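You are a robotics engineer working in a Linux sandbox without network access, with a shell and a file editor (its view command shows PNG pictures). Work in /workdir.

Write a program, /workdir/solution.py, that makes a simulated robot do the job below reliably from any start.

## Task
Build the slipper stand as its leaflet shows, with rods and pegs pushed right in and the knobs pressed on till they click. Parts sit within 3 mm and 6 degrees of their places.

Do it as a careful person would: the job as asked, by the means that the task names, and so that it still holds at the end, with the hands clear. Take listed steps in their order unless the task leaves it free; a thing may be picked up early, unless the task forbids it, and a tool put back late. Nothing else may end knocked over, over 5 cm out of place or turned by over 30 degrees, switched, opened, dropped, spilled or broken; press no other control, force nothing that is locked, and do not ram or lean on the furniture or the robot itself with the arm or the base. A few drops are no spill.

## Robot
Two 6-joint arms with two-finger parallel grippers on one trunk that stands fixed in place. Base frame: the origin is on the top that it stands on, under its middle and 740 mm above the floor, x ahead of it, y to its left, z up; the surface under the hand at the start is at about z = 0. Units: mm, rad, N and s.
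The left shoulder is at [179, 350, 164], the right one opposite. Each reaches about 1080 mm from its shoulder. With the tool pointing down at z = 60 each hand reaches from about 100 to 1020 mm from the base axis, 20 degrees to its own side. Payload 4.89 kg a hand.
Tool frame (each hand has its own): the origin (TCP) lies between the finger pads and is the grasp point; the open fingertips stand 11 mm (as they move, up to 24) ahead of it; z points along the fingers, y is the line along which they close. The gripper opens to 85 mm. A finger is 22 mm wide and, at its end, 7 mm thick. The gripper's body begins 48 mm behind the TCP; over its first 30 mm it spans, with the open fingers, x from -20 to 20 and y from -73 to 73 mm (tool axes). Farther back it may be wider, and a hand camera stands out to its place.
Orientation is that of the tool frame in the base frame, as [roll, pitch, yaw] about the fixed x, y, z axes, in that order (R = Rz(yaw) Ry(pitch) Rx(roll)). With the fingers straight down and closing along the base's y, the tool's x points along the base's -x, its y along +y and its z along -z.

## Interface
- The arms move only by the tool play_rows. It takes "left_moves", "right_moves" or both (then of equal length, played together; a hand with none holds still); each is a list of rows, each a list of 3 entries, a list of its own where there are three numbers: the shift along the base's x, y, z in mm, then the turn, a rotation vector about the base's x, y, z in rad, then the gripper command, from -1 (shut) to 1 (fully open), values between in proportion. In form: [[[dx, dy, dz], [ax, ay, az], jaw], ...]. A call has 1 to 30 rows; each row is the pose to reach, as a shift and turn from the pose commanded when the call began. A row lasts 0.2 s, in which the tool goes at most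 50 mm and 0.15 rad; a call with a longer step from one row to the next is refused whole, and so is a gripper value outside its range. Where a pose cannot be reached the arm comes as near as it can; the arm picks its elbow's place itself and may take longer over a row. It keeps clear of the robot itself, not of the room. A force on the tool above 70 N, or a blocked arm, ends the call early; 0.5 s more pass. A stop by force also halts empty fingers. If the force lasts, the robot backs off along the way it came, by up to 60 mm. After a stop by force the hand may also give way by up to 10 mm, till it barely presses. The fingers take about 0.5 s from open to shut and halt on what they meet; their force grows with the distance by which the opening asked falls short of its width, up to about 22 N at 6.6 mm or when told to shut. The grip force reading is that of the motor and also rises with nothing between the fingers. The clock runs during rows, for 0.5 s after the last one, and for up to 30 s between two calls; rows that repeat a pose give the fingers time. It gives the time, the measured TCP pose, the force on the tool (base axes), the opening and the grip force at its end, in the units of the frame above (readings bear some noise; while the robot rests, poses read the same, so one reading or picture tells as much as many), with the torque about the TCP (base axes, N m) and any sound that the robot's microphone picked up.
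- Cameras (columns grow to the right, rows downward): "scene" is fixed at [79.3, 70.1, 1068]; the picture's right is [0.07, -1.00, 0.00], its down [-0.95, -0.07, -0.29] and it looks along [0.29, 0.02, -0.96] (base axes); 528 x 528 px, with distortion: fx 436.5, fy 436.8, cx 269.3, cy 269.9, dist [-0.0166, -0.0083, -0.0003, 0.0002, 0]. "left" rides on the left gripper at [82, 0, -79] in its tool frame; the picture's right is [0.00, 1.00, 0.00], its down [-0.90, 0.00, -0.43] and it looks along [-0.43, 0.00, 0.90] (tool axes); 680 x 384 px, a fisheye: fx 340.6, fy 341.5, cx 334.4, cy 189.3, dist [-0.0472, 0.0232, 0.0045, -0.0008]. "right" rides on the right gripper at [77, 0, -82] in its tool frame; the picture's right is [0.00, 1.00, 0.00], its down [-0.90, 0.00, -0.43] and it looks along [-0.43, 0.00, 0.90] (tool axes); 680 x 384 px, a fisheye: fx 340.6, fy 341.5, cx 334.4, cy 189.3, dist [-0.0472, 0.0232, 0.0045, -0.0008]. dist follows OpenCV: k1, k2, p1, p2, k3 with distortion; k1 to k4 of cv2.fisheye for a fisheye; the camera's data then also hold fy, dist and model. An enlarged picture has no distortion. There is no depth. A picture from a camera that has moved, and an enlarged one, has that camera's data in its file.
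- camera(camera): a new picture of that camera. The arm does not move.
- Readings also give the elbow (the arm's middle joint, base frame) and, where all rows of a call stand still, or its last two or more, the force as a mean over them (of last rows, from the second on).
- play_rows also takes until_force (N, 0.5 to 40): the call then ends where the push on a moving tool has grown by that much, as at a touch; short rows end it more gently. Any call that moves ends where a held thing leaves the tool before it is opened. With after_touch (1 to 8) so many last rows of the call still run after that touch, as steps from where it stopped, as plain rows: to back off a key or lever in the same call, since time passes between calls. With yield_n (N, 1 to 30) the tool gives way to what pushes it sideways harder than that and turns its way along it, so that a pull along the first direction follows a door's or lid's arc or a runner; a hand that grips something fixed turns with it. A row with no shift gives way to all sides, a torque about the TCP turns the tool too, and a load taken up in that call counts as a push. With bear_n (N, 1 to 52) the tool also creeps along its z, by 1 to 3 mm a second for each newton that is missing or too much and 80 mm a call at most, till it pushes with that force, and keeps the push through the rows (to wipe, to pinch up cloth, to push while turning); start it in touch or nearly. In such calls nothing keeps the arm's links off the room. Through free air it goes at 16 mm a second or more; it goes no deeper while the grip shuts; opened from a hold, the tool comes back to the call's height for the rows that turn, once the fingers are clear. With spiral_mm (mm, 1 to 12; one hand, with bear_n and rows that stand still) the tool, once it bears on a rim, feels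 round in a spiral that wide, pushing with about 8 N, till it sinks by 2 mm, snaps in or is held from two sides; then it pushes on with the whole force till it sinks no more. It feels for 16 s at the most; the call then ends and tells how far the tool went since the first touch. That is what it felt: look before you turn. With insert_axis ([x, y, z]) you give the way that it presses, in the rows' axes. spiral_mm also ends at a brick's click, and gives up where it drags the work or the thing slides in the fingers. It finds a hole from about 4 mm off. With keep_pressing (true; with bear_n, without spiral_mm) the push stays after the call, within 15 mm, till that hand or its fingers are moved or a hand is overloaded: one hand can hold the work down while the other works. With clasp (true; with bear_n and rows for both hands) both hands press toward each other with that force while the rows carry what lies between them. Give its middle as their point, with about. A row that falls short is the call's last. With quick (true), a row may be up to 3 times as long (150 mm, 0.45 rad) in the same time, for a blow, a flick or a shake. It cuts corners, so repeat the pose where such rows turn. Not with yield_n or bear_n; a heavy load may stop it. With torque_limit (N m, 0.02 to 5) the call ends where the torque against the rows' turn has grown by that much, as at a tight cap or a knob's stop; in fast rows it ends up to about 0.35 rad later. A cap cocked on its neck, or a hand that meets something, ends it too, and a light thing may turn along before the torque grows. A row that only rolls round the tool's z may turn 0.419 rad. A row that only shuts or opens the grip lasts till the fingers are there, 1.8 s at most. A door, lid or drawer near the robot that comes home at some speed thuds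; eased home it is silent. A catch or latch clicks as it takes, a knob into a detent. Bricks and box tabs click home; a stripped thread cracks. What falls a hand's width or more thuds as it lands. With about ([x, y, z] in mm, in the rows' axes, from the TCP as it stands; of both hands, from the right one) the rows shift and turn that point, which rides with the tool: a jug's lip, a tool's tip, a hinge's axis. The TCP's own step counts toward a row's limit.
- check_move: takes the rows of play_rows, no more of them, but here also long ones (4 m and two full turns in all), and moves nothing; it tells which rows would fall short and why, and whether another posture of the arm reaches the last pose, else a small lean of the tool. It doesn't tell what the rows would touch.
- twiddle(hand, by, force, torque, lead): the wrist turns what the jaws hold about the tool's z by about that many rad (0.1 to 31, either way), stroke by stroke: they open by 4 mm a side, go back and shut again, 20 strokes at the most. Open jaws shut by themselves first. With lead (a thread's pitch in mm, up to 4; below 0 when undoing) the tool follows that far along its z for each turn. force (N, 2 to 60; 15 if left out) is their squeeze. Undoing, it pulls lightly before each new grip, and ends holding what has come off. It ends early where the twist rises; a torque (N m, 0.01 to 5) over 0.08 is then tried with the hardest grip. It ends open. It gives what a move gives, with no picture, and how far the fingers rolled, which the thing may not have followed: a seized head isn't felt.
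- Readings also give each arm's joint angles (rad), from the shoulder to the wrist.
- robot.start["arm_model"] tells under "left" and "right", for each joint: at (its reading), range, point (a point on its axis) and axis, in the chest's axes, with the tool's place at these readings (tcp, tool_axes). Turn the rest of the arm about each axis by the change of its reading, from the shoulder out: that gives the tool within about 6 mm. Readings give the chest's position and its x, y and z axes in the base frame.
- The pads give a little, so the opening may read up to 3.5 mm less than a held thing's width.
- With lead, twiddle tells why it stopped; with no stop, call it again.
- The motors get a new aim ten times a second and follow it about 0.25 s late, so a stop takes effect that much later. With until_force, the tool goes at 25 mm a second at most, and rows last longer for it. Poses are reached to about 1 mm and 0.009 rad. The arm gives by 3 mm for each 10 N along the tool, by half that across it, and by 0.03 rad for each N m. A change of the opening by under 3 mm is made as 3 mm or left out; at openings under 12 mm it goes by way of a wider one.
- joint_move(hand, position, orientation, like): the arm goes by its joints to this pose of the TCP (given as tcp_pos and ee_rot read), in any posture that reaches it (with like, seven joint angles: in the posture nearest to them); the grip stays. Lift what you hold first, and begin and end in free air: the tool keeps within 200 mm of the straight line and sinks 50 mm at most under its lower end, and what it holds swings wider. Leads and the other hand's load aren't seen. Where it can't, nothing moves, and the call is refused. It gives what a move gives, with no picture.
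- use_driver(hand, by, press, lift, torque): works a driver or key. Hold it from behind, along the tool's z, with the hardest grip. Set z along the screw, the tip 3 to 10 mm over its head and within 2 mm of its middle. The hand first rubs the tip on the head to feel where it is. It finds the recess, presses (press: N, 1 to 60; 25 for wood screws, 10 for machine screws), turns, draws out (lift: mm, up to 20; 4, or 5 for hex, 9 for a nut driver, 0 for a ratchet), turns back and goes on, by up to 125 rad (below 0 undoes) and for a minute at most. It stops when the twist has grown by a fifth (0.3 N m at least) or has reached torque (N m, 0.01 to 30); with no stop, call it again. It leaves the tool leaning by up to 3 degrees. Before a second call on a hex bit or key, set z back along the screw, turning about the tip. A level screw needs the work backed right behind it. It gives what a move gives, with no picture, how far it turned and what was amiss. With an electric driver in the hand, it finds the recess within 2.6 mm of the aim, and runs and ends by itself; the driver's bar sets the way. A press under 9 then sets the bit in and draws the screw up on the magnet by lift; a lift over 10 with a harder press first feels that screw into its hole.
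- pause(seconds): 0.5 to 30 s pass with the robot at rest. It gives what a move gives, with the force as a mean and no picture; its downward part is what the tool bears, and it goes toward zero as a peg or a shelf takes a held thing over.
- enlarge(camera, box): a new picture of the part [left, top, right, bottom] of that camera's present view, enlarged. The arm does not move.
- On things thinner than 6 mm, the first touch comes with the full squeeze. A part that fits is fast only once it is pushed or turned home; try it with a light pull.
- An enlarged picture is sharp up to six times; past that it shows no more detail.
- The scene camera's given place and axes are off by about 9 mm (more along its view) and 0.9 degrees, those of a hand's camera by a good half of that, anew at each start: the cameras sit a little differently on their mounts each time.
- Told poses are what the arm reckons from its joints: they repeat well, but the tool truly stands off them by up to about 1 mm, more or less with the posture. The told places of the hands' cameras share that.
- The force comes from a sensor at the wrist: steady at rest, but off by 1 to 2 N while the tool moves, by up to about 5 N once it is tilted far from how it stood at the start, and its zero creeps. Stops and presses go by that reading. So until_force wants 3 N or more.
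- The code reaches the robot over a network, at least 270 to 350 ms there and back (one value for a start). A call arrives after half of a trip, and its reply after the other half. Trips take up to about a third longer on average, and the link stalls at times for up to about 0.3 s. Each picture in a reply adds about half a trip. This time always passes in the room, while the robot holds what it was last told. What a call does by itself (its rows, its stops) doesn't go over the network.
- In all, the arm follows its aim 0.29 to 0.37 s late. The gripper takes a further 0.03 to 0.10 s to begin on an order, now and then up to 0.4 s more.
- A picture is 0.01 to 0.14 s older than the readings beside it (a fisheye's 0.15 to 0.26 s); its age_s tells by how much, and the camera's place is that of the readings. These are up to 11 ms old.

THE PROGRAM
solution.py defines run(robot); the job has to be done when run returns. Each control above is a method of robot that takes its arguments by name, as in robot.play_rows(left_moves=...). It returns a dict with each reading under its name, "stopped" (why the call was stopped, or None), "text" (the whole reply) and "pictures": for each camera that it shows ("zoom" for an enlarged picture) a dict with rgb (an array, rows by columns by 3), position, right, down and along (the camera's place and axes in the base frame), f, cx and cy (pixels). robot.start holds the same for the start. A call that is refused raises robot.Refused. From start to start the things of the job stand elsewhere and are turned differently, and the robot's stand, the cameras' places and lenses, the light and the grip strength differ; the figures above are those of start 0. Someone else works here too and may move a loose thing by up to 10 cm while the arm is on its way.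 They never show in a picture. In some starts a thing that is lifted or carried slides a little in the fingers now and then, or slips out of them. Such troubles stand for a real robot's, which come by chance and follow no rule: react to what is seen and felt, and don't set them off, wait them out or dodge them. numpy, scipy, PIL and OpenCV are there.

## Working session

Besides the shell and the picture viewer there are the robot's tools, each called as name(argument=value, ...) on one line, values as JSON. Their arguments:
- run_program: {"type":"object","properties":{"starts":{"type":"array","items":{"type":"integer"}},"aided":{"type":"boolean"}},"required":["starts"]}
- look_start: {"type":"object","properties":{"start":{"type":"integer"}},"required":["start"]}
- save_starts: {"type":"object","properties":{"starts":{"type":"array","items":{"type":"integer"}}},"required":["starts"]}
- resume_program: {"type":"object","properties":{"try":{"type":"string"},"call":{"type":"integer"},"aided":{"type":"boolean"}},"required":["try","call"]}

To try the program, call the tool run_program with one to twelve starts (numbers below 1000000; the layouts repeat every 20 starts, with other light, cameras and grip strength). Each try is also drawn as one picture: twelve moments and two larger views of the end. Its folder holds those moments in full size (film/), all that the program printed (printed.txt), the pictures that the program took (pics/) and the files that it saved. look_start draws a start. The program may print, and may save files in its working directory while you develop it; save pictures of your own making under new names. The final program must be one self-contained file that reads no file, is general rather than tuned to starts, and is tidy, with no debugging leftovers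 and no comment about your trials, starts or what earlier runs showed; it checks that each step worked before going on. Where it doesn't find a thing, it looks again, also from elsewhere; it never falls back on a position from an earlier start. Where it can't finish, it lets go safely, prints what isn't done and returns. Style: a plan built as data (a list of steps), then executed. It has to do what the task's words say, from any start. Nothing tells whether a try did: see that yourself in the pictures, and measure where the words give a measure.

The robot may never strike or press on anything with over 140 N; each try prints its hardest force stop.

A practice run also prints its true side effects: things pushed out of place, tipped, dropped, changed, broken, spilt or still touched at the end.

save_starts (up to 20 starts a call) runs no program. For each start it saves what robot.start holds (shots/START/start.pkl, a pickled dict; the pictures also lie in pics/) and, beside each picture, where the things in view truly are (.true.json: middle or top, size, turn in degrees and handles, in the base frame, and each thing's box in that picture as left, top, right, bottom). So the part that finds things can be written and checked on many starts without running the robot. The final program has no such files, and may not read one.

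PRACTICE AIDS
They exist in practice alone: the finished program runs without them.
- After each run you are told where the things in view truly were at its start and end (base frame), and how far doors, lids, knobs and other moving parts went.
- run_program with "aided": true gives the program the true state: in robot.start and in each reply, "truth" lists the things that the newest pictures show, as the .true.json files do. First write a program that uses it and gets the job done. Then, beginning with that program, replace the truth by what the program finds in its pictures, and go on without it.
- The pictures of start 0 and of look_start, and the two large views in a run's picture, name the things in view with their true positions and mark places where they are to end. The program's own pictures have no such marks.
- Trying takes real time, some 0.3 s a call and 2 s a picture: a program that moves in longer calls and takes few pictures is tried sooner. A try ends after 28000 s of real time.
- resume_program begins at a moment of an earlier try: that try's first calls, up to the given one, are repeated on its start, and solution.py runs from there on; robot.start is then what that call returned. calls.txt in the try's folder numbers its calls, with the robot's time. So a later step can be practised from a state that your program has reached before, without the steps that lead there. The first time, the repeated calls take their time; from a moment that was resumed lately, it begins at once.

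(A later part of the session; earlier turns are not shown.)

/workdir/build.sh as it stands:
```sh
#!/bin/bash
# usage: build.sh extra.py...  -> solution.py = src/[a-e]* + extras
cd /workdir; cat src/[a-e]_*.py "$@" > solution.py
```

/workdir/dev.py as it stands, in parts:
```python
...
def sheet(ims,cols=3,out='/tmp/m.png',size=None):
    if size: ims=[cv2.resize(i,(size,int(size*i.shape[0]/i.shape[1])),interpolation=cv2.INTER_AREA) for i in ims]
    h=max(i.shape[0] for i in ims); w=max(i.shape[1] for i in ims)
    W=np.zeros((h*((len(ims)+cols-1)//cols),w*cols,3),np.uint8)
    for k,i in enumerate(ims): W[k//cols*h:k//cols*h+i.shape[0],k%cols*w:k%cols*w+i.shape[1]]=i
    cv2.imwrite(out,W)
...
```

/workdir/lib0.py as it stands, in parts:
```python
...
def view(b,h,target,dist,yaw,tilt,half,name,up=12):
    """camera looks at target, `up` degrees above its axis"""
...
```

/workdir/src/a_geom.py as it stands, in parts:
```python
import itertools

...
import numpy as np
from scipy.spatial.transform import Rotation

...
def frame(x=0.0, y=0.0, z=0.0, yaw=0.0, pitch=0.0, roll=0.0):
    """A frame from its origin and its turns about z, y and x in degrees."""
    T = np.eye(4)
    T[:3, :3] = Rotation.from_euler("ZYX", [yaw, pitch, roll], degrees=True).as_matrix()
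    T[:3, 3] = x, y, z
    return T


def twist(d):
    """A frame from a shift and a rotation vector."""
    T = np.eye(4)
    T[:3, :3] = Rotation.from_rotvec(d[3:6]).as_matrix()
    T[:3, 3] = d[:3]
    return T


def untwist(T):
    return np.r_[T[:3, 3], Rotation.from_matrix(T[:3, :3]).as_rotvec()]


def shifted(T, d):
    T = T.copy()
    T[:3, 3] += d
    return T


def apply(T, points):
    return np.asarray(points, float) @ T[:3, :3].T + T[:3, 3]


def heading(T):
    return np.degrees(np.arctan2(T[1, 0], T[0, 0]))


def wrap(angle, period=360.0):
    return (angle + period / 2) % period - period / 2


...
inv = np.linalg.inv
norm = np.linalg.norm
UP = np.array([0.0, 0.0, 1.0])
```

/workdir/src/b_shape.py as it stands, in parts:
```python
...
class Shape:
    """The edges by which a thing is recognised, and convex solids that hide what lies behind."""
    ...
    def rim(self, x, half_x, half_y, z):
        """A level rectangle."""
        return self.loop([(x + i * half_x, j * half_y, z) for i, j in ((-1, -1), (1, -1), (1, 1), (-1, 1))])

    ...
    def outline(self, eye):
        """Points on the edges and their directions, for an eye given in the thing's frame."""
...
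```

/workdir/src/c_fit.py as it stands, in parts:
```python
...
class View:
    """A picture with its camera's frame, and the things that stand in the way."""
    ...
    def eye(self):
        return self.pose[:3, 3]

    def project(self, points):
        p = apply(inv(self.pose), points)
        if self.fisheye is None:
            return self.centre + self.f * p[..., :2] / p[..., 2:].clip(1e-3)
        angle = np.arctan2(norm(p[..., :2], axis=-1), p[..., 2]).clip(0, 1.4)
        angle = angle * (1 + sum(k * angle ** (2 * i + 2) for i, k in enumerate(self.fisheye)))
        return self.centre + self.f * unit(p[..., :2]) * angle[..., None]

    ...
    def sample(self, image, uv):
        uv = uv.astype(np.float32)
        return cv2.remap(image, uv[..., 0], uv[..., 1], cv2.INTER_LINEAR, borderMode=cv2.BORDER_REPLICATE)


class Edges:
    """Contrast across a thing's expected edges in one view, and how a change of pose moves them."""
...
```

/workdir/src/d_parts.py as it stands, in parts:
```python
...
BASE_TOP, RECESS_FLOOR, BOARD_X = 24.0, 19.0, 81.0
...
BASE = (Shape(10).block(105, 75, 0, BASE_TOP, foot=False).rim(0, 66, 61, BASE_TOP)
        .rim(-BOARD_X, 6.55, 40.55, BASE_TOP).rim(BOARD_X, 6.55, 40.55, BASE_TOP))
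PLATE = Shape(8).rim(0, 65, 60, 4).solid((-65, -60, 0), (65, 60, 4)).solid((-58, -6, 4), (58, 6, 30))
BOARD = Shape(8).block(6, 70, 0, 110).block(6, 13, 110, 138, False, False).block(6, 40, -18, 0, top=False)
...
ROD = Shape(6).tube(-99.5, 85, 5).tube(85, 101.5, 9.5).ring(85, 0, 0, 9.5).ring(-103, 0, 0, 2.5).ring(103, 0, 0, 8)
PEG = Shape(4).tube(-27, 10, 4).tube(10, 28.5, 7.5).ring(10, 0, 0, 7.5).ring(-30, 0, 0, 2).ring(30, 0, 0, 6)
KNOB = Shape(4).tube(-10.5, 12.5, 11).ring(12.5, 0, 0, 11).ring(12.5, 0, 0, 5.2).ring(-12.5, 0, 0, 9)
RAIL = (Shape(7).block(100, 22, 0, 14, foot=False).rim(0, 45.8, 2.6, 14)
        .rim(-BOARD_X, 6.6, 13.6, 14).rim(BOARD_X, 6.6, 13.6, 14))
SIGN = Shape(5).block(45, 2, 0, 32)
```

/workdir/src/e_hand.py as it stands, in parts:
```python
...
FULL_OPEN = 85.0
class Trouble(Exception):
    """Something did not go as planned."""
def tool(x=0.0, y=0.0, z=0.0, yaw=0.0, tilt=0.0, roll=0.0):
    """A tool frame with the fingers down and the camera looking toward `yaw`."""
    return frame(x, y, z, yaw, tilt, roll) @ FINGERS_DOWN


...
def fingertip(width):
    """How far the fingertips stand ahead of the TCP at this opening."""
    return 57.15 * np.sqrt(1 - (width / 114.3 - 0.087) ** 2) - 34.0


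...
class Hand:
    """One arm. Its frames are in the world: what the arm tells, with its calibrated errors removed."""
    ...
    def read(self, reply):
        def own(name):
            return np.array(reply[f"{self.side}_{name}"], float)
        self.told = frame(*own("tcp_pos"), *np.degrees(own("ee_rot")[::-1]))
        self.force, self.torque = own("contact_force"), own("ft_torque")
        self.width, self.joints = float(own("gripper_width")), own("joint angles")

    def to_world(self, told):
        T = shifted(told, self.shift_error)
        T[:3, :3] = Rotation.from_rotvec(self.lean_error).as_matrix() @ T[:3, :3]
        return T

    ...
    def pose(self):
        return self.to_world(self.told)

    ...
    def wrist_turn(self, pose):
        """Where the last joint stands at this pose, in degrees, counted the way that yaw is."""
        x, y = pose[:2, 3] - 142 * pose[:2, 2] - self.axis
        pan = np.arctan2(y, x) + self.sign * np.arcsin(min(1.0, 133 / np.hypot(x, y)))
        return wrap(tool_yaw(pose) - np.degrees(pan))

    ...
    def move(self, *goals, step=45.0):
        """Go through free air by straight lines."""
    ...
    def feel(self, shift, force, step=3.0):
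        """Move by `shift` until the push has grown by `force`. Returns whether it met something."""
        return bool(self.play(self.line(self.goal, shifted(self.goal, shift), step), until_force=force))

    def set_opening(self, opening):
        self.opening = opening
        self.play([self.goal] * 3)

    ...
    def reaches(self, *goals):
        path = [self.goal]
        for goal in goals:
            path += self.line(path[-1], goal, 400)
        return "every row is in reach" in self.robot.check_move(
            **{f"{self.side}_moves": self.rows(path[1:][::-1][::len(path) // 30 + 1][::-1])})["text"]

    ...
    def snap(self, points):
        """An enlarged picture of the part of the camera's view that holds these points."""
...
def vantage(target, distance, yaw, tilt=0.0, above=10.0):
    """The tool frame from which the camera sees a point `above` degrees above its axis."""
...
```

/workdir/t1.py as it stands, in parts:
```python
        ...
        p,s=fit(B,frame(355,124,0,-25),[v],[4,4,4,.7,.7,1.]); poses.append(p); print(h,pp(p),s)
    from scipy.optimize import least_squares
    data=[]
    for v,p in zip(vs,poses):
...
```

run_program(starts=[1,14,8])

```text
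start 1: the program ran to its end; ended at 22 s after 16 calls; force stops 0; side effects: none; picture: runs/007_start1/film.png
truly, at the start (base frame, mm): slipper stand base middle [236.0, 58.0, 12.0], turned -25.0 degrees; heel plate middle [409.0, 282.0, 20.0], turned -87.0 degrees; cross rail middle [424.0, -205.0, 19.0], turned -72.0 degrees; slipper sign middle [487.0, -224.0, 22.0], turned -87.0 degrees; side board middle [394.0, 454.0, 86.0], turned -87.0 degrees; brass rod middle [310.0, -297.0, 22.0], turned 3.0 degrees; locking peg middle [285.0, 255.0, 22.0], turned -176.0 degrees; side board middle [397.0, 394.0, 86.0], turned -87.0 degrees; brass rod middle [355.0, -294.0, 22.0], turned 3.0 degrees; locking peg middle [495.0, -364.0, 22.0], turned -169.0 degrees; rod knob middle [277.0, 417.0, 22.0], turned 4.0 degrees; rod knob middle [281.0, 347.0, 22.0], turned 4.0 degrees; slipper stand leaflet middle [605.0, 38.0, 133.0], turned -87.0 degrees; rod tray middle [402.0, -289.0, 10.0], turned -87.0 degrees; board tray middle [365.0, 340.0, 11.0], turned -87.0 degrees
truly, at the end (base frame, mm): slipper stand base middle [236.0, 58.0, 12.0], turned -25.0 degrees; heel plate middle [409.0, 282.0, 20.0], turned -87.0 degrees; cross rail middle [424.0, -205.0, 19.0], turned -72.0 degrees; slipper sign middle [487.0, -224.0, 22.0], turned -87.0 degrees; side board middle [394.0, 454.0, 86.0], turned -87.0 degrees; brass rod middle [310.0, -297.0, 22.0], turned 3.0 degrees; locking peg middle [285.0, 255.0, 22.0], turned -176.0 degrees; side board middle [397.0, 394.0, 86.0], turned -87.0 degrees; brass rod middle [355.0, -294.0, 22.0], turned 3.0 degrees; locking peg middle [495.0, -364.0, 22.0], turned -169.0 degrees; rod knob middle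 [277.0, 417.0, 22.0], turned 4.0 degrees; rod knob middle [281.0, 347.0, 22.0], turned 4.0 degrees; board tray middle [365.0, 340.0, 11.0], turned -87.0 degrees; rod tray middle [402.0, -289.0, 10.0], turned -87.0 degrees

start 14: the program ran to its end; ended at 23 s after 16 calls; force stops 0; side effects: none; picture: runs/007_start14/film.png
truly, at the start (base frame, mm): slipper stand base middle [186.0, -14.0, 12.0], turned -102.0 degrees; heel plate middle [313.0, 254.0, 20.0], turned -90.0 degrees; cross rail middle [319.0, -295.0, 19.0], turned 90.0 degrees; slipper sign middle [361.0, -256.0, 22.0], turned -90.0 degrees; side board middle [307.0, 427.0, 86.0], turned -90.0 degrees; brass rod middle [180.0, -318.0, 22.0], turned 0.0 degrees; locking peg middle [188.0, 234.0, 22.0], turned -179.0 degrees; side board middle [307.0, 366.0, 86.0], turned -90.0 degrees; brass rod middle [225.0, -318.0, 22.0], turned 0.0 degrees; locking peg middle [361.0, -396.0, 22.0], turned -172.0 degrees; rod knob middle [188.0, 397.0, 22.0], turned 0.0 degrees; rod knob middle [188.0, 327.0, 22.0], turned 0.0 degrees; slipper stand leaflet middle [495.0, 0.0, 133.0], turned -90.0 degrees; rod tray middle [273.0, -316.0, 10.0], turned -90.0 degrees
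truly, at the end (base frame, mm): slipper stand base middle [186.0, -14.0, 12.0], turned -102.0 degrees; heel plate middle [313.0, 254.0, 20.0], turned -90.0 degrees; cross rail middle [319.0, -295.0, 19.0], turned 90.0 degrees; slipper sign middle [361.0, -256.0, 22.0], turned -90.0 degrees; side board middle [307.0, 427.0, 86.0], turned -90.0 degrees; brass rod middle [180.0, -318.0, 22.0], turned 0.0 degrees; locking peg middle [188.0, 234.0, 22.0], turned -179.0 degrees; side board middle [307.0, 366.0, 86.0], turned -90.0 degrees; brass rod middle [225.0, -318.0, 22.0], turned 0.0 degrees; locking peg middle [361.0, -396.0, 22.0], turned -172.0 degrees; rod knob middle [188.0, 397.0, 22.0], turned 0.0 degrees; rod knob middle [188.0, 327.0, 22.0], turned 0.0 degrees; board tray middle [272.0, 315.0, 11.0], turned -90.0 degrees; rod tray middle [273.0, -316.0, 10.0], turned -90.0 degrees

start 8: the program ran to its end; ended at 22 s after 16 calls; force stops 0; side effects: none; picture: runs/007_start8/film.png
truly, at the start (base frame, mm): slipper stand base middle [263.0, 92.0, 12.0], turned 21.0 degrees; heel plate middle [453.0, 352.0, 20.0], turned -95.0 degrees; cross rail middle [378.0, -214.0, 20.0], turned -95.0 degrees; slipper sign middle [453.0, -161.0, 22.0], turned -95.0 degrees; side board middle [464.0, 523.0, 86.0], turned -95.0 degrees; brass rod middle [268.0, -206.0, 22.0], turned -5.0 degrees; locking peg middle [327.0, 343.0, 22.0], turned 175.0 degrees; side board middle [459.0, 463.0, 86.0], turned -95.0 degrees; brass rod middle [313.0, -210.0, 22.0], turned -5.0 degrees; locking peg middle [440.0, -300.0, 22.0], turned -177.0 degrees; rod knob middle [343.0, 505.0, 22.0], turned -5.0 degrees; rod knob middle [336.0, 435.0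, 22.0], turned -5.0 degrees; slipper stand leaflet middle [611.0, 81.0, 133.0], turned -95.0 degrees; rod tray middle [360.0, -212.0, 10.0], turned -95.0 degrees; board tray middle [419.0, 415.0, 11.0], turned -95.0 degrees
truly, at the end (base frame, mm): slipper stand base middle [263.0, 92.0, 12.0], turned 21.0 degrees; heel plate middle [453.0, 352.0, 20.0], turned -95.0 degrees; cross rail middle [378.0, -214.0, 20.0], turned -95.0 degrees; slipper sign middle [453.0, -161.0, 22.0], turned -95.0 degrees; side board middle [464.0, 523.0, 86.0], turned -95.0 degrees; brass rod middle [268.0, -206.0, 22.0], turned -5.0 degrees; locking peg middle [327.0, 343.0, 22.0], turned 175.0 degrees; side board middle [459.0, 463.0, 86.0], turned -95.0 degrees; brass rod middle [313.0, -210.0, 22.0], turned -5.0 degrees; locking peg middle [440.0, -300.0, 22.0], turned -177.0 degrees; rod knob middle [343.0, 505.0, 22.0], turned -5.0 degrees; rod knob middle [336.0, 435.0, 22.0], turned -5.0 degrees; board tray middle [419.0, 415.0, 11.0], turned -95.0 degrees; rod tray middle [360.0, -212.0, 10.0], turned -95.0 degrees
```

```bash
cd /workdir; cat > t4.py <<'E'
exec(open('/workdir/dev.py').read())
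ims=[]
for s in (1,14,8):
    d=pickle.load(open(f'runs/007_start{s}/survey.pkl','rb'))
    for k in [('left','tray'),('left','mid'),('right','tray')]:
        ims.append(d[k+('zoom',)][0]['rgb'][:,:,::-1])
sheet(ims,3,size=520)
E
python3 t4.py
```

```text
(no output)
```

View /tmp/m.png

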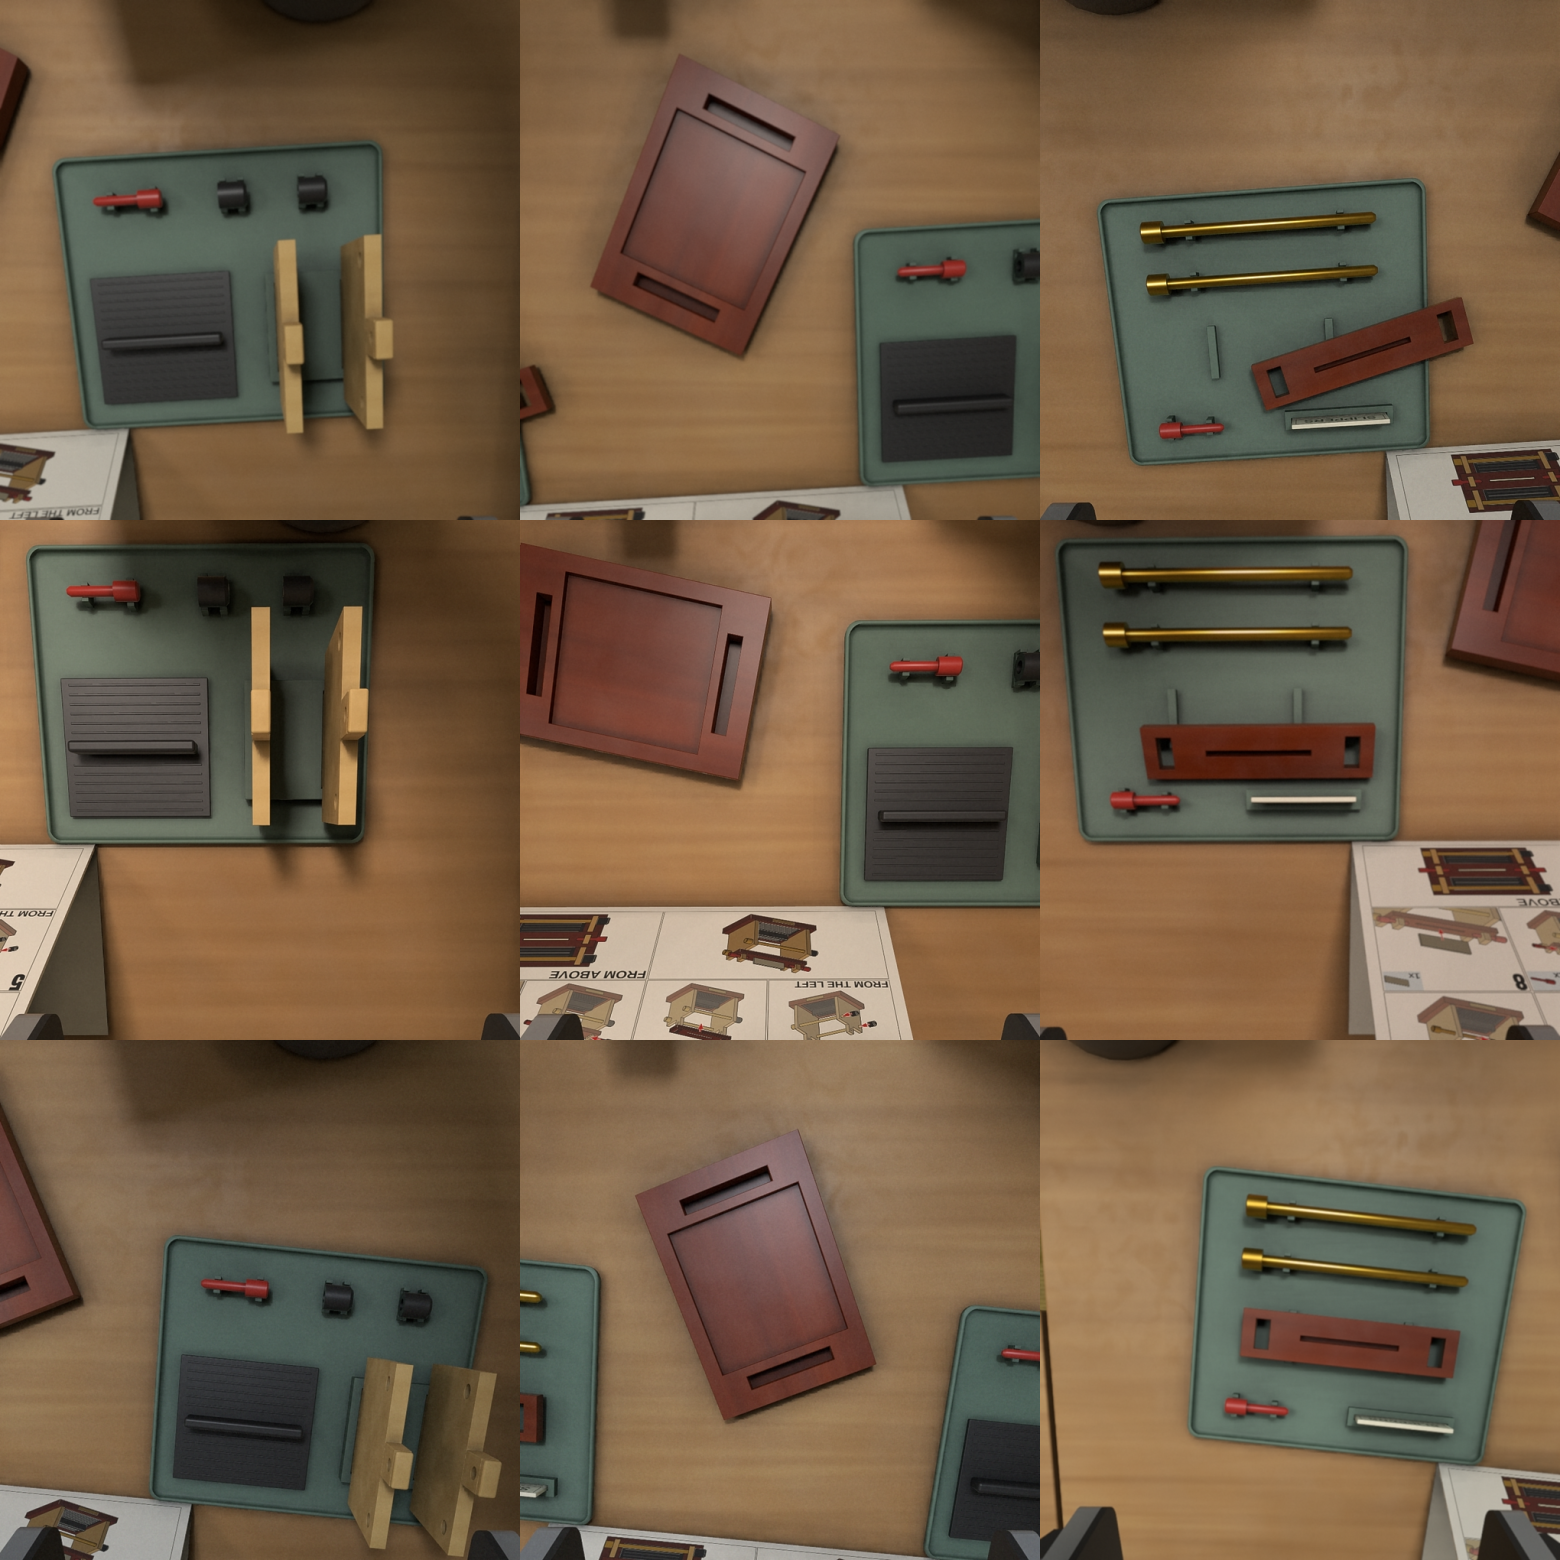

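```bash
cd /workdir; cat > t5.py <<'E'
exec(open('/workdir/dev.py').read())
import json
def truth(s):
    th={}
    for c in ['scene','left','right']:
        for t in json.load(open(f'/workdir/shots/{s%20}/pics/000_{c}.true.json'))['things']:
            th[(t['name'],tuple(t['centre']))]=t
    return list(th.values())
if __name__=='__main__':
  for s in (1,14,8):
    d=pickle.load(open(f'runs/007_start{s}/survey.pkl','rb'))
    for k in [('left','tray'),('left','mid'),('right','tray')]:
        v=View(d[k+('zoom',)][0],np.eye(4))
        im=np.log(v.rgb.astype(np.float32)+8); f=np.dstack([im[...,0]-im[...,1],im[...,1]-im[...,2],im.mean(2)]).reshape(-1,3)[::7]
        _,lab,c=cv2.kmeans(f*np.array([1,1,.35],np.float32),8,None,(3,30,.001),2,cv2.KMEANS_PP_CENTERS)
        n=np.bincount(lab.ravel()); print(s,k,' '.join('%d%%(%.2f,%.2f,%.1f)'%(100*n[i]/n.sum(),c[i,0],c[i,1],c[i,2]/.35) for i in np.argsort(-n)))
  # wall
  for s in (0,4,1,14,12):
    d=pickle.load(open(f'shots/{s}/start.pkl','rb'));v=View(d['pictures']['scene'],np.eye(4))
    px={0:[(73,146),(22,360),(500,172)],4:[(228,15),(5,190)],1:[(72,113),(45,220)],14:[(8,180)],12:[(332,150),(150,185)]}[s]
    for uv in px:
        r=v.pose[:3,:3]@np.r_[(np.array(uv)-v.centre)/v.f,1]; print(s,v.eye-r*v.eye[2]/r[2])
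E
python3 t5.py
```

```text
1 ('left', 'tray') 34%(0.26,0.39,4.4) 18%(-0.13,0.11,4.5) 17%(0.23,0.33,4.8) 16%(0.27,0.44,4.0) 7%(0.01,0.05,4.2) 3%(0.04,0.08,5.1) 2%(-0.00,0.18,3.5) 0%(0.71,0.36,3.6)
1 ('left', 'mid') 36%(0.26,0.37,4.6) 22%(0.24,0.31,4.7) 10%(-0.15,0.13,4.5) 9%(0.30,0.09,4.6) 6%(0.01,0.04,3.8) 6%(0.53,0.20,4.1) 3%(0.28,0.41,4.0) 3%(0.05,0.08,5.0)
1 ('right', 'tray') 32%(0.23,0.31,4.7) 29%(0.26,0.37,4.6) 25%(-0.11,0.11,4.6) 4%(0.63,0.28,4.0) 3%(-0.10,0.14,3.9) 2%(0.24,0.37,3.6) 1%(0.26,1.10,3.9) 0%(0.33,1.64,3.6)
14 ('left', 'tray') 39%(0.31,0.42,4.7) 19%(0.33,0.47,4.1) 18%(-0.02,0.12,4.6) 9%(-0.05,0.20,3.9) 5%(0.12,0.19,4.2) 3%(0.10,0.32,3.2) 3%(0.09,0.11,5.3) 0%(0.95,0.22,4.1)
14 ('left', 'mid') 39%(0.29,0.38,4.8) 12%(0.53,0.21,4.3) 12%(-0.09,0.16,4.5) 12%(0.09,0.11,5.2) 9%(0.07,0.09,4.0) 6%(0.26,0.14,4.7) 5%(0.33,0.43,4.1) 1%(1.00,0.30,3.1)
14 ('right', 'tray') 39%(0.31,0.37,4.7) 26%(-0.06,0.12,4.5) 11%(0.10,0.11,5.1) 6%(0.49,0.17,4.2) 4%(0.80,0.45,3.8) 4%(-0.02,0.18,3.6) 4%(0.30,0.39,3.9) 1%(0.34,1.21,3.8)
8 ('left', 'tray') 36%(0.20,0.29,4.6) 26%(0.23,0.37,4.2) 15%(-0.17,0.06,4.4) 7%(-0.01,-0.01,3.9) 4%(0.27,0.40,3.6) 3%(0.44,0.10,4.3) 3%(0.00,0.02,5.1) 2%(-0.18,0.10,3.9)
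8 ('left', 'mid') 62%(0.21,0.29,4.7) 11%(-0.19,0.08,4.5) 7%(0.28,0.03,4.7) 7%(0.48,0.13,4.3) 4%(-0.01,0.01,3.8) 3%(0.24,0.38,4.1) 2%(0.01,0.02,5.0) 0%(0.71,0.25,3.1)
8 ('right', 'tray') 33%(0.22,0.31,4.8) 28%(0.25,0.37,4.7) 21%(-0.14,0.10,4.7) 4%(0.56,0.21,4.3) 4%(0.03,0.09,4.9) 3%(-0.10,0.13,4.0) 2%(0.18,0.32,3.7) 1%(0.26,1.10,4.1)
0 [730.24 667.35   0.  ]
0 [138.71 670.98   0.  ]
0 [ 731.26 -519.93    0.  ]
4 [743.44 617.5    0.  ]
4 [ 17.87 566.14   0.  ]
1 [749.03 638.87   0.  ]
1 [410.87 613.81   0.  ]
14 [501.43 667.62   0.  ]
12 [725.39 617.72   0.  ]
12 [213.58 649.83   0.  ]
```

```bash
cd /workdir; cat >> src/d_parts.py <<'E'
def ramp(x, zero, one):
    return ((x - zero) / (one - zero)).clip(0, 1)


def tint(rgb, cast=(0.0, 0.0)):
    """Red over green and green over blue as logarithms, less the camera's cast, and lightness."""
    c = np.log(np.asarray(rgb, np.float32) + 8)
    return c[..., 0] - c[..., 1] - cast[0], c[..., 1] - c[..., 2] - cast[1], c.mean(-1)


def red(a, b, light):
    return ramp(a - b, 0.0, 0.12) * ramp(a, 0.1, 0.2)


def bright_red(a, b, light):
    return ramp(a - b, 0.25, 0.55)


def brass(a, b, light):
    return ramp(b, 0.55, 0.8) * ramp(b - a, 0.25, 0.45)


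def wood(a, b, light):
    return ramp(a, 0.04, 0.12) * ramp(b - a, 0.02, 0.12) * ramp(b, 0.9, 0.7)


def green(a, b, light):
    return ramp(a, -0.02, -0.08)


def black(a, b, light):
    return ramp(a, -0.08, -0.03) * ramp(np.maximum(a, b), 0.3, 0.2) * ramp(light, 0.1, -0.15)


def white(a, b, light):
    return ramp(a, -0.08, -0.03) * ramp(np.maximum(a, b), 0.36, 0.26) * ramp(light, -0.1, 0.25)


@dataclass(frozen=True)
class Kind:
    """A kind of thing as it lies ready."""
    name: str
    shape: Shape
    colour: Callable
    rest: float             # height of its frame
    level: float            # height at which its outline is seen from above
    outline: tuple          # rectangles (x from, x to, half width) that it fills
    holes: tuple = ()       # rectangles within them
    period: float = 180.0   # turn after which it looks the same
    round: bool = False


KINDS = {k.name: k for k in (
    Kind("tray", Shape(), green, 0, 12, ((-146, 146, 123.5),)),
    Kind("base", BASE, red, 0, 24, ((-105, 105, 75),), ((-66, 66, 61), (-87.5, -74.5, 40.5), (74.5, 87.5, 40.5))),
    Kind("heel plate", PLATE, black, 5, 9, ((-65, 65, 60),)),
    Kind("side board", BOARD, wood, 24, 134, ((-6, 6, 70),)),
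    Kind("rod", ROD, brass, 22.3, 22.3, ((-103, 85, 5), (85, 103, 9.5)), period=360, round=True),
    Kind("knob", KNOB, black, 22.3, 22.3, ((-12.5, 12.5, 11),), round=True),
    Kind("cross rail", RAIL, red, 13, 26, ((-100, 100, 22),), ((-87.5, -74.5, 13.6), (74.5, 87.5, 13.6))),
    Kind("peg", PEG, bright_red, 22.3, 22.3, ((-30, 10, 4), (10, 30, 7.5)), period=360, round=True),
    Kind("sign", SIGN, white, 6, 38, ((-45, 45, 2),)))}


def spot(kind, view, centre, radius, cast):
    """Where things of this kind lie within `radius` of a point: (score, pose), the best first."""
    size = max(max(abs(v) for v in r) for r in kind.outline)
    scale = 2.0 if size > 80 and not kind.round else 1.5
    n = int((radius + 1.3 * size) / scale)
    x, y = np.meshgrid(*[np.arange(-n, n + 1) * scale] * 2)
    ground = np.dstack([x + centre[0], y + centre[1], 0 * x + kind.level])
    uv = view.project(ground)
    blur = 0.4 * scale * norm(uv[n, n + 1] - uv[n, n]) / scale + 0.3
    rgb = view.sample(cv2.GaussianBlur(view.rgb.astype(np.float32), (0, 0), blur), uv)
    inside = ((uv > 0) & (uv < np.array(view.rgb.shape[1::-1]) - 1)).all(2)
    a, b, light = tint(rgb, cast)
    colour = kind.colour(a, b, light - np.median(tint(view.rgb[::8, ::8])[2])) * inside
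    layers = np.dstack([light, 1.5 * a, 1.5 * b, colour]).astype(np.float32)
    best, best_yaw = np.zeros(x.shape, np.float32), np.zeros(x.shape)

    def mean_over(image, x0, x1, y0, y1):
        """At each pixel, the mean over a rectangle that lies so from it."""
        box = cv2.blur(image, (max(1, round((x1 - x0) / scale)), max(1, round((y1 - y0) / scale))))
        return np.roll(box, (-round((y0 + y1) / 2 / scale), -round((x0 + x1) / 2 / scale)), (0, 1))

    for yaw in np.arange(0, kind.period, np.clip(np.degrees(1.6 * scale / size), 1.5, 8)):
        turn = cv2.getRotationMatrix2D((n, n), yaw, 1.0)
        turned = cv2.warpAffine(layers, turn, x.shape)
        dx, dy = (norm(cv2.Sobel(turned[..., :3], -1, *d, scale=0.25), axis=2) for d in ((1, 0), (0, 1)))
        across_x, across_y = ((p - q).clip(0) for p, q in ((dx, dy), (dy, dx)))
        across_x = cv2.dilate(across_x / (across_x + 0.06), np.ones((1, 3), np.uint8))
        across_y = cv2.dilate(across_y / (across_y + 0.06), np.ones((3, 1), np.uint8))
        sides = []
        for x0, x1, half in kind.outline + kind.holes:
            sides += [((x1 - x0) ** 0.5, mean_over(across_y, x0, x1, s, s)) for s in (-half, half)]
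            sides += [((2 * half) ** 0.5, mean_over(across_x, s, s, -half, half)) for s in (x0, x1)]
        edges = sum(w * m for w, m in sides) / sum(w for w, _ in sides)
        colour = np.ascontiguousarray(turned[..., 3])
        filled = sum(mean_over(colour, x0, x1, -half, half) for x0, x1, half in kind.outline) / len(kind.outline)
        score = cv2.warpAffine(edges * np.sqrt(filled.clip(0)), turn, x.shape, flags=cv2.WARP_INVERSE_MAP)
        best_yaw[score > best] = yaw
        best = np.maximum(best, score)
    best[np.hypot(x, y) > radius] = 0
    found = []
    for _ in range(4):
        i = np.unravel_index(best.argmax(), best.shape)
        found.append((float(best[i]), frame(*ground[i][:2], kind.rest, best_yaw[i])))
        local = apply(inv(found[-1][1]), ground)
        for x0, x1, half in kind.outline:
            best[(abs(local[..., 0] - (x0 + x1) / 2) < x1 - x0) & (abs(local[..., 1]) < half + 20)] = 0
    return found


E
sed -i 's/^import itertools$/import itertools\nfrom dataclasses import dataclass\nfrom typing import Callable/' src/a_geom.py
cat > t6.py <<'E'
exec(open('/workdir/t5.py').read().split("if __name__")[0])
import time
NAME={'tray':'tray','base':'stand base','heel plate':'heel','side board':'side board','rod':'brass','knob':'knob','cross rail':'cross','peg':'peg','sign':'sign'}
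def cast_of(v):
    a,b,l=tint(v.rgb[::4,::4]); m=(a>.1)&(b-a>0)&(b<.65)
    return np.median(a[m])-.25,np.median(b[m])-.36
for s in (1,14,8):
    d=pickle.load(open(f'runs/007_start{s}/survey.pkl','rb')); th=truth(s)
    for k,c,kinds in [(('left','tray'),(350,370),['tray','heel plate','side board','knob','peg']),(('left','mid'),(290,115),['base']),(('right','tray'),(350,-260),['tray','rod','cross rail','peg','sign'])]:
        v=View(d[k+('zoom',)][0],np.eye(4))
        for n in kinds:
            t0=time.time(); f=spot(KINDS[n],v,c,230,cast_of(v)); t0=time.time()-t0
            o=''
            for sc,T in f:
                dd=min([norm(np.array(t['centre'][:2])-T[:2,3]) for t in th if NAME[n] in t['name']]+[999])
                o+=' %.2f%s'%(sc,'[%d,y%d]'%(dd,wrap(heading(T))) if dd<25 else '')
            print(s,n,'%.1fs'%t0,o)
E
python3 t6.py
```

```text
1 tray 1.3s  0.63[4,y93] 0.21 0.15 0.08
1 heel plate 0.8s  0.79[0,y93] 0.23 0.23 0.17
1 side board 0.9s  0.84[1,y92] 0.78[5,y94] 0.66[17,y92] 0.56[7,y102]
1 knob 0.1s  0.70[1,y88] 0.63[1,y96] 0.55 0.51
1 peg 0.6s  0.70[0,y96] 0.30 0.16 0.16
1 base 1.1s  0.81[2,y155] 0.14 0.11 0.10
1 tray 1.3s  0.73[1,y94] 0.22 0.19 0.11
1 rod 3.8s  0.72[0,y-85] 0.71[1,y-85] 0.35 0.30
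1 cross rail 0.9s  0.86[3,y108] 0.28 0.22 0.21
1 peg 0.7s  0.75[0,y-84] 0.33 0.29 0.26
1 sign 0.5s  0.86[3,y94] 0.72 0.61 0.38
14 tray 1.3s  0.70 0.25 0.17 0.08
14 heel plate 0.9s  0.62[6,y90] 0.23 0.22 0.17
14 side board 1.0s  0.93[7,y90] 0.81[7,y90] 0.69[4,y90] 0.58
14 knob 0.2s  0.72[6,y88] 0.72[8,y88] 0.56 0.50
14 peg 0.6s  0.74[7,y91] 0.35 0.17[23,y-167] 0.14
14 base 1.1s  0.76[5,y78] 0.16 0.14 0.12
14 tray 1.3s  0.77[5,y90] 0.22 0.22 0.11
14 rod 3.7s  0.75[6,y-90] 0.71[5,y-90] 0.35 0.33
14 cross rail 0.9s  0.87[3,y89] 0.29 0.26 0.24
14 peg 0.7s  0.76[4,y-89] 0.37 0.34 0.33
14 sign 0.5s  0.84[3,y91] 0.76 0.71 0.70
8 tray 1.3s  0.58[9,y85] 0.28 0.16 0.05
8 heel plate 0.9s  0.83[4,y84] 0.25 0.23 0.15
8 side board 1.0s  0.77[3,y84] 0.76[2,y84] 0.59 0.56[10,y86]
8 knob 0.2s  0.70[4,y80] 0.69[6,y0] 0.54 0.51
8 peg 0.7s  0.73[5,y87] 0.32 0.27 0.20
8 base 1.1s  0.83[5,y20] 0.16 0.11 0.11
8 tray 1.2s  0.70[6,y84] 0.23 0.19 0.08
8 rod 3.6s  0.68[4,y-96] 0.66[6,y-96] 0.38[19,y-111] 0.35
8 cross rail 0.9s  0.83[8,y84] 0.23 0.22 0.18
8 peg 0.7s  0.73[9,y-94] 0.32 0.28 0.27
8 sign 0.5s  0.83[8,y82] 0.71 0.69 0.33
```

```bash
cd /workdir; python3 - <<'E'
s=open('src/d_parts.py').read()
s=s.replace("""        score = cv2.warpAffine(edges""","""        if kind.colour is not wood:
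            x0, x1, half = kind.outline[0][0] - 8, kind.outline[-1][1] + 8, kind.outline[-1][2] + 8
            filled *= 1 - 0.8 * (sum(mean_over(colour, x0, x1, s, s) for s in (-half, half))
                                 + sum(mean_over(colour, s, s, -half, half) for s in (x0, x1))) / 4
        score = cv2.warpAffine(edges""")
s=s.replace("< half + 20)] = 0","< half + 20)] = 0").replace("< x1 - x0) & (","< max(x1 - x0, 35)) & (")
s=s.replace("blur = 0.4 * scale * norm(uv[n, n + 1] - uv[n, n]) / scale + 0.3","blur = 0.4 * norm(uv[n, n + 1] - uv[n, n]) + 0.3")
s+='''def colour_cast(view):
    """How far this camera's colours are off, judged by the table's wood."""
    a, b, _ = tint(view.rgb[::4, ::4])
    table = (a > 0.1) & (b > a) & (b < 0.65)
    return (np.median(a[table]) - 0.25, np.median(b[table]) - 0.36) if table.any() else (0.0, 0.0)


'''
open('src/d_parts.py','w').write(s)
s=open('src/a_geom.py').read()
s=s.replace("from scipy.spatial","from scipy.optimize import least_squares\nfrom scipy.spatial")
open('src/a_geom.py','w').write(s)
E
python3 t6.py | grep -E "knob|sign|board"
cat > src/f_job.py <<'E'
# ---------------------------------------------------------------- the job

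SAFE_Z = 260.0


def square(centre, half):
    return np.array(centre, float) + [(i * half, j * half, 0) for i in (-1, 1) for j in (-1, 1)]


def border(pose, half_x, half_y):
    """Points round a level rectangle."""
    return apply(pose, Shape(10).rim(0, half_x, half_y, 0).points)


class Job:
    def __init__(self, robot):
        self.robot = robot
        self.hands = {side: Hand(robot, side) for side in ("left", "right")}
        self.left, self.right = self.hands.values()
        self.cast, self.trays, self.seen = {}, {}, {}
        self.stand = None
        self.mounted = []

    # ------------------------------------------------------------ getting about

    def travel(self, hand, goal, height=SAFE_Z):
        """Up, across and down."""
        here = hand.goal
        z = max(height, min(here[2, 3], goal[2, 3]))
        hand.move(*[shifted(T, UP * (z - T[2, 3])) for T in (here, goal) if T[2, 3] < z - 1], goal)

    def park(self, hand):
        y = self.trays[hand.side][1, 3] if hand.side in self.trays else hand.sign * 380
        goal = tool(380, hand.sign * max(abs(y), 330), 330)
        if norm(goal - hand.goal) > 5:
            self.travel(hand, goal, 330)

    def other(self, hand):
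        return self.right if hand is self.left else self.left

    # ------------------------------------------------------------ finding things

    def overview(self, hand, x, y):
        self.travel(hand, vantage((x, y, 0), 520, 0, 14, 13), 330)
        view = hand.snap(square((x, y, 0), 195))
        self.cast.setdefault(hand.side, colour_cast(view))
        return view

    def survey(self):
        for hand in self.hands.values():
            self.park(hand)
        for hand in self.hands.values():
            centre = np.array([350, 55 + 315 * hand.sign])
            view = self.overview(hand, *centre)
            score, tray = spot(KINDS["tray"], view, centre, 200, self.cast[hand.side])[0]
            if score < 0.4:
                raise Trouble("a tray is not to be seen")
            self.trays[hand.side] = tray @ frame(yaw=180 * (tray[1, 0] > 0))
            for name in ("heel plate", "side board", "knob", "peg") if hand is self.left else ("rod", "cross rail", "peg", "sign"):
                self.seen[hand.side, name] = [T for s, T in spot(KINDS[name], view, tray[:2, 3], 200, self.cast[hand.side]) if s > 0.55]
            self.park(hand)
        left, right = self.trays.values()
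        across = right[:2, 3] - left[:2, 3]
        self.bay = frame(*(left[:2, 3] + right[:2, 3]) / 2, 0, (heading(left) + heading(right)) / 2)
        centre = apply(self.bay, (0, -60, 0))[:2]
        score, self.stand = spot(KINDS["base"], self.overview(self.right, *centre), centre, 200, self.cast["right"])[0]
        if score < 0.5:
            raise Trouble("the base is not to be seen")

    def calibrate(self, hand, first):
        """Learn where the hand's camera sits and how its arm errs, from views of the base."""
        facing = wrap(heading(self.stand) + 90, 180)
        sightings = []
        for yaw, tilt, distance in ((-75, 0, 310), (75, 0, 310), (0, 22, 330), (facing, -18, 290)):
            goal = vantage(apply(self.stand, (0, 0, BASE_TOP)), distance, yaw, tilt)
            hand.move(goal)
            view = hand.snap(apply(self.stand, BASE.corners * 1.15))
            _, rough = spot(KINDS["base"], view, self.stand[:2, 3], 40, self.cast[hand.side])[0]
            rough = rough @ frame(yaw=180 * round(wrap(heading(self.stand) - heading(rough)) / 180))
            pose, share = fit(BASE, rough, [view], (2, 2, 6, 0.6, 0.6, 1))
            if share < 0.6:
                raise Trouble("the base is not to be seen")
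            edges = Edges(view, BASE, pose, 3)
            sightings.append((view, edges, *edges.nearest(0.7)))

        def misses(p):
            hand.mount_error, hand.lean_error = twist(p[:6]), np.r_[p[6:8], 0]
            base, out = frame(*p[8:]), [p[6:8] * 20, [p[10] * 0.3]]
            for view, edges, offset, weight in sightings:
                camera = hand.to_world(view.tcp) @ inv(view.tcp) @ view.told @ hand.mount_error
                expected = apply(view.pose @ inv(camera) @ base, edges.points)
                out.append(np.sqrt(weight) * (((expected - edges.world) * edges.across).sum(1) - offset))
            return np.concatenate(out)

        hand.shift_error = np.zeros(3)
        solution = least_squares(misses, np.r_[np.zeros(8), self.stand[:2, 3], 0, heading(self.stand)],
                                 loss="soft_l1", f_scale=0.2, x_scale="jac")
        misses(solution.x)
        x, y, z, yaw = solution.x[8:]
        print("cal", hand.side, solution.x[:3], np.degrees(solution.x[3:8]), solution.x[8:], np.sqrt(np.mean(solution.fun ** 2)))
        if first:
            self.stand = frame(x, y, 0, yaw)
        hand.shift_error = self.stand[:3, 3] - (x, y, z)
        view = sightings[-1][0]
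        view.pose = hand.to_world(view.tcp) @ inv(view.tcp) @ view.told @ hand.mount_error
        return view

    def label_shows(self, view, pose):
        """Whether the long side at -y of this pose bears the brass label."""
        x, z = np.meshgrid(np.linspace(-28, 28, 29), np.linspace(8, 16, 5))
        a, b, _ = tint(view.sample(view.rgb, view.project(apply(pose, np.dstack([x, 0 * x - 75, z])))))
        a_side, b_side, _ = tint(view.sample(view.rgb, view.project(apply(pose, np.dstack([x / 2 + 75, 0 * x - 75, z])))))
        print("label", np.median(b - a) - np.median(b_side - a_side))
        return np.median(b - a) - np.median(b_side - a_side) > 0.3

    def sight_stand(self, hand, spread=3.0):
        """Look at the base from above and bring its pose up to date."""
        view = hand.snap(apply(self.stand, BASE.corners * 1.1))
        view.blockers += [(shape, self.stand @ seat) for shape, seat in self.mounted]
        pose, share = fit(BASE, self.stand, [view], (spread, spread, 0.3, 0.03, 0.03, spread / 2))
        print("stand", pp(pose), share)
        if share < 0.6:
            raise Trouble("the base is not where it was")
        self.stand = frame(*pose[:2, 3], 0, heading(pose))
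        return view

    # ------------------------------------------------------------ step 1: the base

    def base_route(self, place):
        """Poses through which the base slides to its place: to the freest spot, round, and on."""
        things = np.vstack([border(T, 148, 125) for T in self.trays.values()]
                           + [border(T, 100, 22) for T in self.seen["right", "cross rail"]]
                           + [border(self.bay @ frame(0, 225), 220, 100), border(frame(), 60, 60)])
        turn = wrap(heading(place) - heading(self.stand))

        def route(pivot):
            a, b = self.stand[:2, 3], place[:2, 3]
            return ([frame(*(a + k * (pivot - a)), 0, heading(self.stand)) for k in np.linspace(0.2, 1, 5)]
                    + [frame(*pivot, 0, heading(self.stand) + k * turn) for k in np.linspace(0, 1, 25)]
                    + [frame(*(pivot + k * (b - pivot)), 0, heading(place)) for k in np.linspace(0.2, 1, 5)])

        def room(pivot):
            gaps = [norm((abs(apply(inv(T), things)[:, :2]) - (105, 75)).clip(0), axis=1).min() for T in route(pivot)]
            return np.minimum(gaps[4:], 25).min() + 0.1 * np.minimum(gaps, 25).mean() - 0.01 * norm(pivot - place[:2, 3])

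        pivot = max((apply(self.bay, (x, y, 0))[:2] for x in range(-40, 41, 10) for y in range(-120, 21, 10)), key=room)
        print("pivot", pivot, room(pivot), turn)
        return [frame(*pivot, 0, heading(self.stand) + k * turn) for k in np.linspace(0, 1, int(abs(turn) / 6) + 2)] + [place]

    def place_base(self, step):
        hand = self.right
        view = self.calibrate(hand, True)
        self.stand = self.stand @ frame(yaw=180 * (apply(inv(self.stand), view.eye)[1] > 0))
        self.stand = self.stand @ frame(yaw=180 * (not self.label_shows(view, self.stand)))
        place = self.bay @ frame(0, 15)
        route = self.base_route(place)
        turn = wrap(heading(place) - heading(self.stand))
        options = []
        for end, yaw in itertools.product((1, -1), (90, -90)):
            grip = tool(end * 96.3, 0, 14 + fingertip(17.5), yaw)
            turns = np.array([hand.wrist_turn(T @ grip) for T in [self.stand] + route])
            if abs(np.diff(turns)).max() < 90 and abs(turns).max() < 165:
                nearest = min(norm((T @ grip)[:2, 3]) for T in [self.stand] + route)
                options.append((min(nearest, 250) - 0.3 * abs(turns).max(), end, yaw, grip))
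        for _, _, _, grip in sorted(options, reverse=True):
            if hand.reaches(shifted(self.stand @ grip, 60 * UP), self.stand @ grip, *[T @ grip for T in route[::4] + [place]]):
                break
        else:
            raise Trouble("no grip on the base is in reach")
        hand.opening = 23
        hand.move(shifted(self.stand @ grip, 130 * UP))
        self.sight_stand(hand)
        hand.move(shifted(self.stand @ grip, 16 * UP))
        if hand.feel(-16 * UP, 6):
            raise Trouble("the finger missed the base's slot")
        hand.set_opening(0)
        hand.move(*[T @ grip for T in route], step=15)
        hand.set_opening(23)
        self.stand = place
        hand.move(shifted(hand.goal, 60 * UP))
        hand.opening = FULL_OPEN
        hand.move(vantage(apply(self.stand, (0, 0, BASE_TOP)), 290, heading(self.stand) + 90, -18))
        view = self.sight_stand(hand, 5)
        if not self.label_shows(view, self.stand):
            raise Trouble("the label is not in front")
        self.park(hand)
        self.travel(self.left, vantage(apply(self.stand, (0, 0, BASE_TOP)), 310, -75, 0))
        self.calibrate(self.left, False)


E
cat > dbg.py <<'E'
import pickle, os
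np.set_printoptions(precision=2,suppress=True,linewidth=200)
def pp(T): return '(%.1f %.1f %.1f|y%.1f p%.1f r%.1f)'%(*T[:3,3],*Rotation.from_matrix(T[:3,:3]).as_euler('ZYX',degrees=True))
class Spy:
    """logs calls, saves pictures and the job's state"""
    def __init__(s,robot): s.r=robot; s.start=robot.start; s.n=0; s.Refused=robot.Refused; s.truth=None
    def __getattr__(s,k):
        f=getattr(s.r,k)
        def g(**kw):
            r=f(**kw); s.n+=1; s.truth=r.get('truth',s.truth)
            if k in('play_rows',):
                h='left' if 'left_moves' in kw else 'right'
                o={a:b for a,b in kw.items() if not a.endswith('moves')}
                extra=[l for l in r['text'].split('\n') if not l.startswith(('left_','right_','chest','t:','right joints','left joints'))]
                print('   #%d %s n%d'%(s.n,h[0],len(kw[h+'_moves'])),o or '',r[h+'_tcp_pos'],'F',r[h+'_contact_force'],'M',r[h+'_ft_torque'],'w',r[h+'_gripper_width'],r[h+'_finger_force'],' / '.join(extra).replace('the force on the tool changed by as much as was asked; the commanded pose now lies on the row\'s line, as far along as the tool got','TOUCH')[:330])
            return r
        return g
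_fit=fit; _nfit=[0]
def fit(shape,guess,views,spread,*a,**k):
    r=_fit(shape,guess,views,spread,*a,**k); _nfit[0]+=1
    name=[n for n,v in globals().items() if v is shape and n.isupper()]; name=name[0] if name else 'X'
    d=untwist(inv(guess)@r[0])
    print('   fit%03d %s %s share %.2f d'%(_nfit[0],name,pp(r[0]),r[1]),d[:3],np.degrees(d[3:]))
    out=[]
    for v in views:
        out.append(dict(jpg=cv2.imencode('.jpg',v.rgb,[1,93])[1],pose=v.pose,f=v.f,centre=v.centre,blockers=[(b.solids,T) for b,T in v.blockers]))
    pickle.dump(dict(name=name,guess=guess,spread=spread,views=out,pose=r[0],share=r[1]),open('fit%03d.pkl'%_nfit[0],'wb'))
    return r
def save_state(job,tag):
    d={k:v for k,v in job.__dict__.items() if k not in('robot','hands','left','right','mounted')}
    hs={s:{k:v for k,v in h.__dict__.items() if k not in('robot','reply')} for s,h in job.hands.items()}
    print('STATE',tag,'after call',job.robot.n)
    pickle.dump((d,hs),open('state_%s.pkl'%tag,'wb'))
E
cat > x1.py <<'E'
def run(robot):
    job=Job(Spy(robot)); job.survey()
    print({k:[pp(T) for T in v] for k,v in job.seen.items()},pp(job.bay),pp(job.stand))
    job.place_base(None)
    save_state(job,'base')
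    for h in (job.left,job.right):
        job.park(job.other(h))
        for w,(x,y) in [(0,(0,0)),(0,(0,68)),(0,(0,-110)),(20,(96,0)),(44,(0,68))]:
            h.opening=w
            T=job.stand@tool(x,y,62,0 if w==20 else 90)
            job.travel(h,T,80); h.feel(-50*UP,4,2); print('TOUCH',h.side,w,x,y,pp(h.pose)); h.move(T)
E
./build.sh src/f_job.py dbg.py x1.py
```

```text
1 side board 1.0s  0.84[1,y92] 0.78[5,y94] 0.47 0.42
1 knob 0.2s  0.70[1,y88] 0.63[1,y96] 0.40 0.38
1 sign 0.6s  0.86[3,y94] 0.64 0.57 0.36
14 side board 1.0s  0.93[7,y90] 0.81[7,y90] 0.58 0.52
14 knob 0.2s  0.72[6,y88] 0.72[8,y88] 0.44 0.42
14 sign 0.6s  0.84[3,y91] 0.68 0.63 0.56
8 side board 1.0s  0.77[3,y84] 0.76[2,y84] 0.50 0.47
8 knob 0.2s  0.70[4,y80] 0.69[6,y0] 0.41 0.40
8 sign 0.6s  0.83[8,y82] 0.64 0.61 0.31
```

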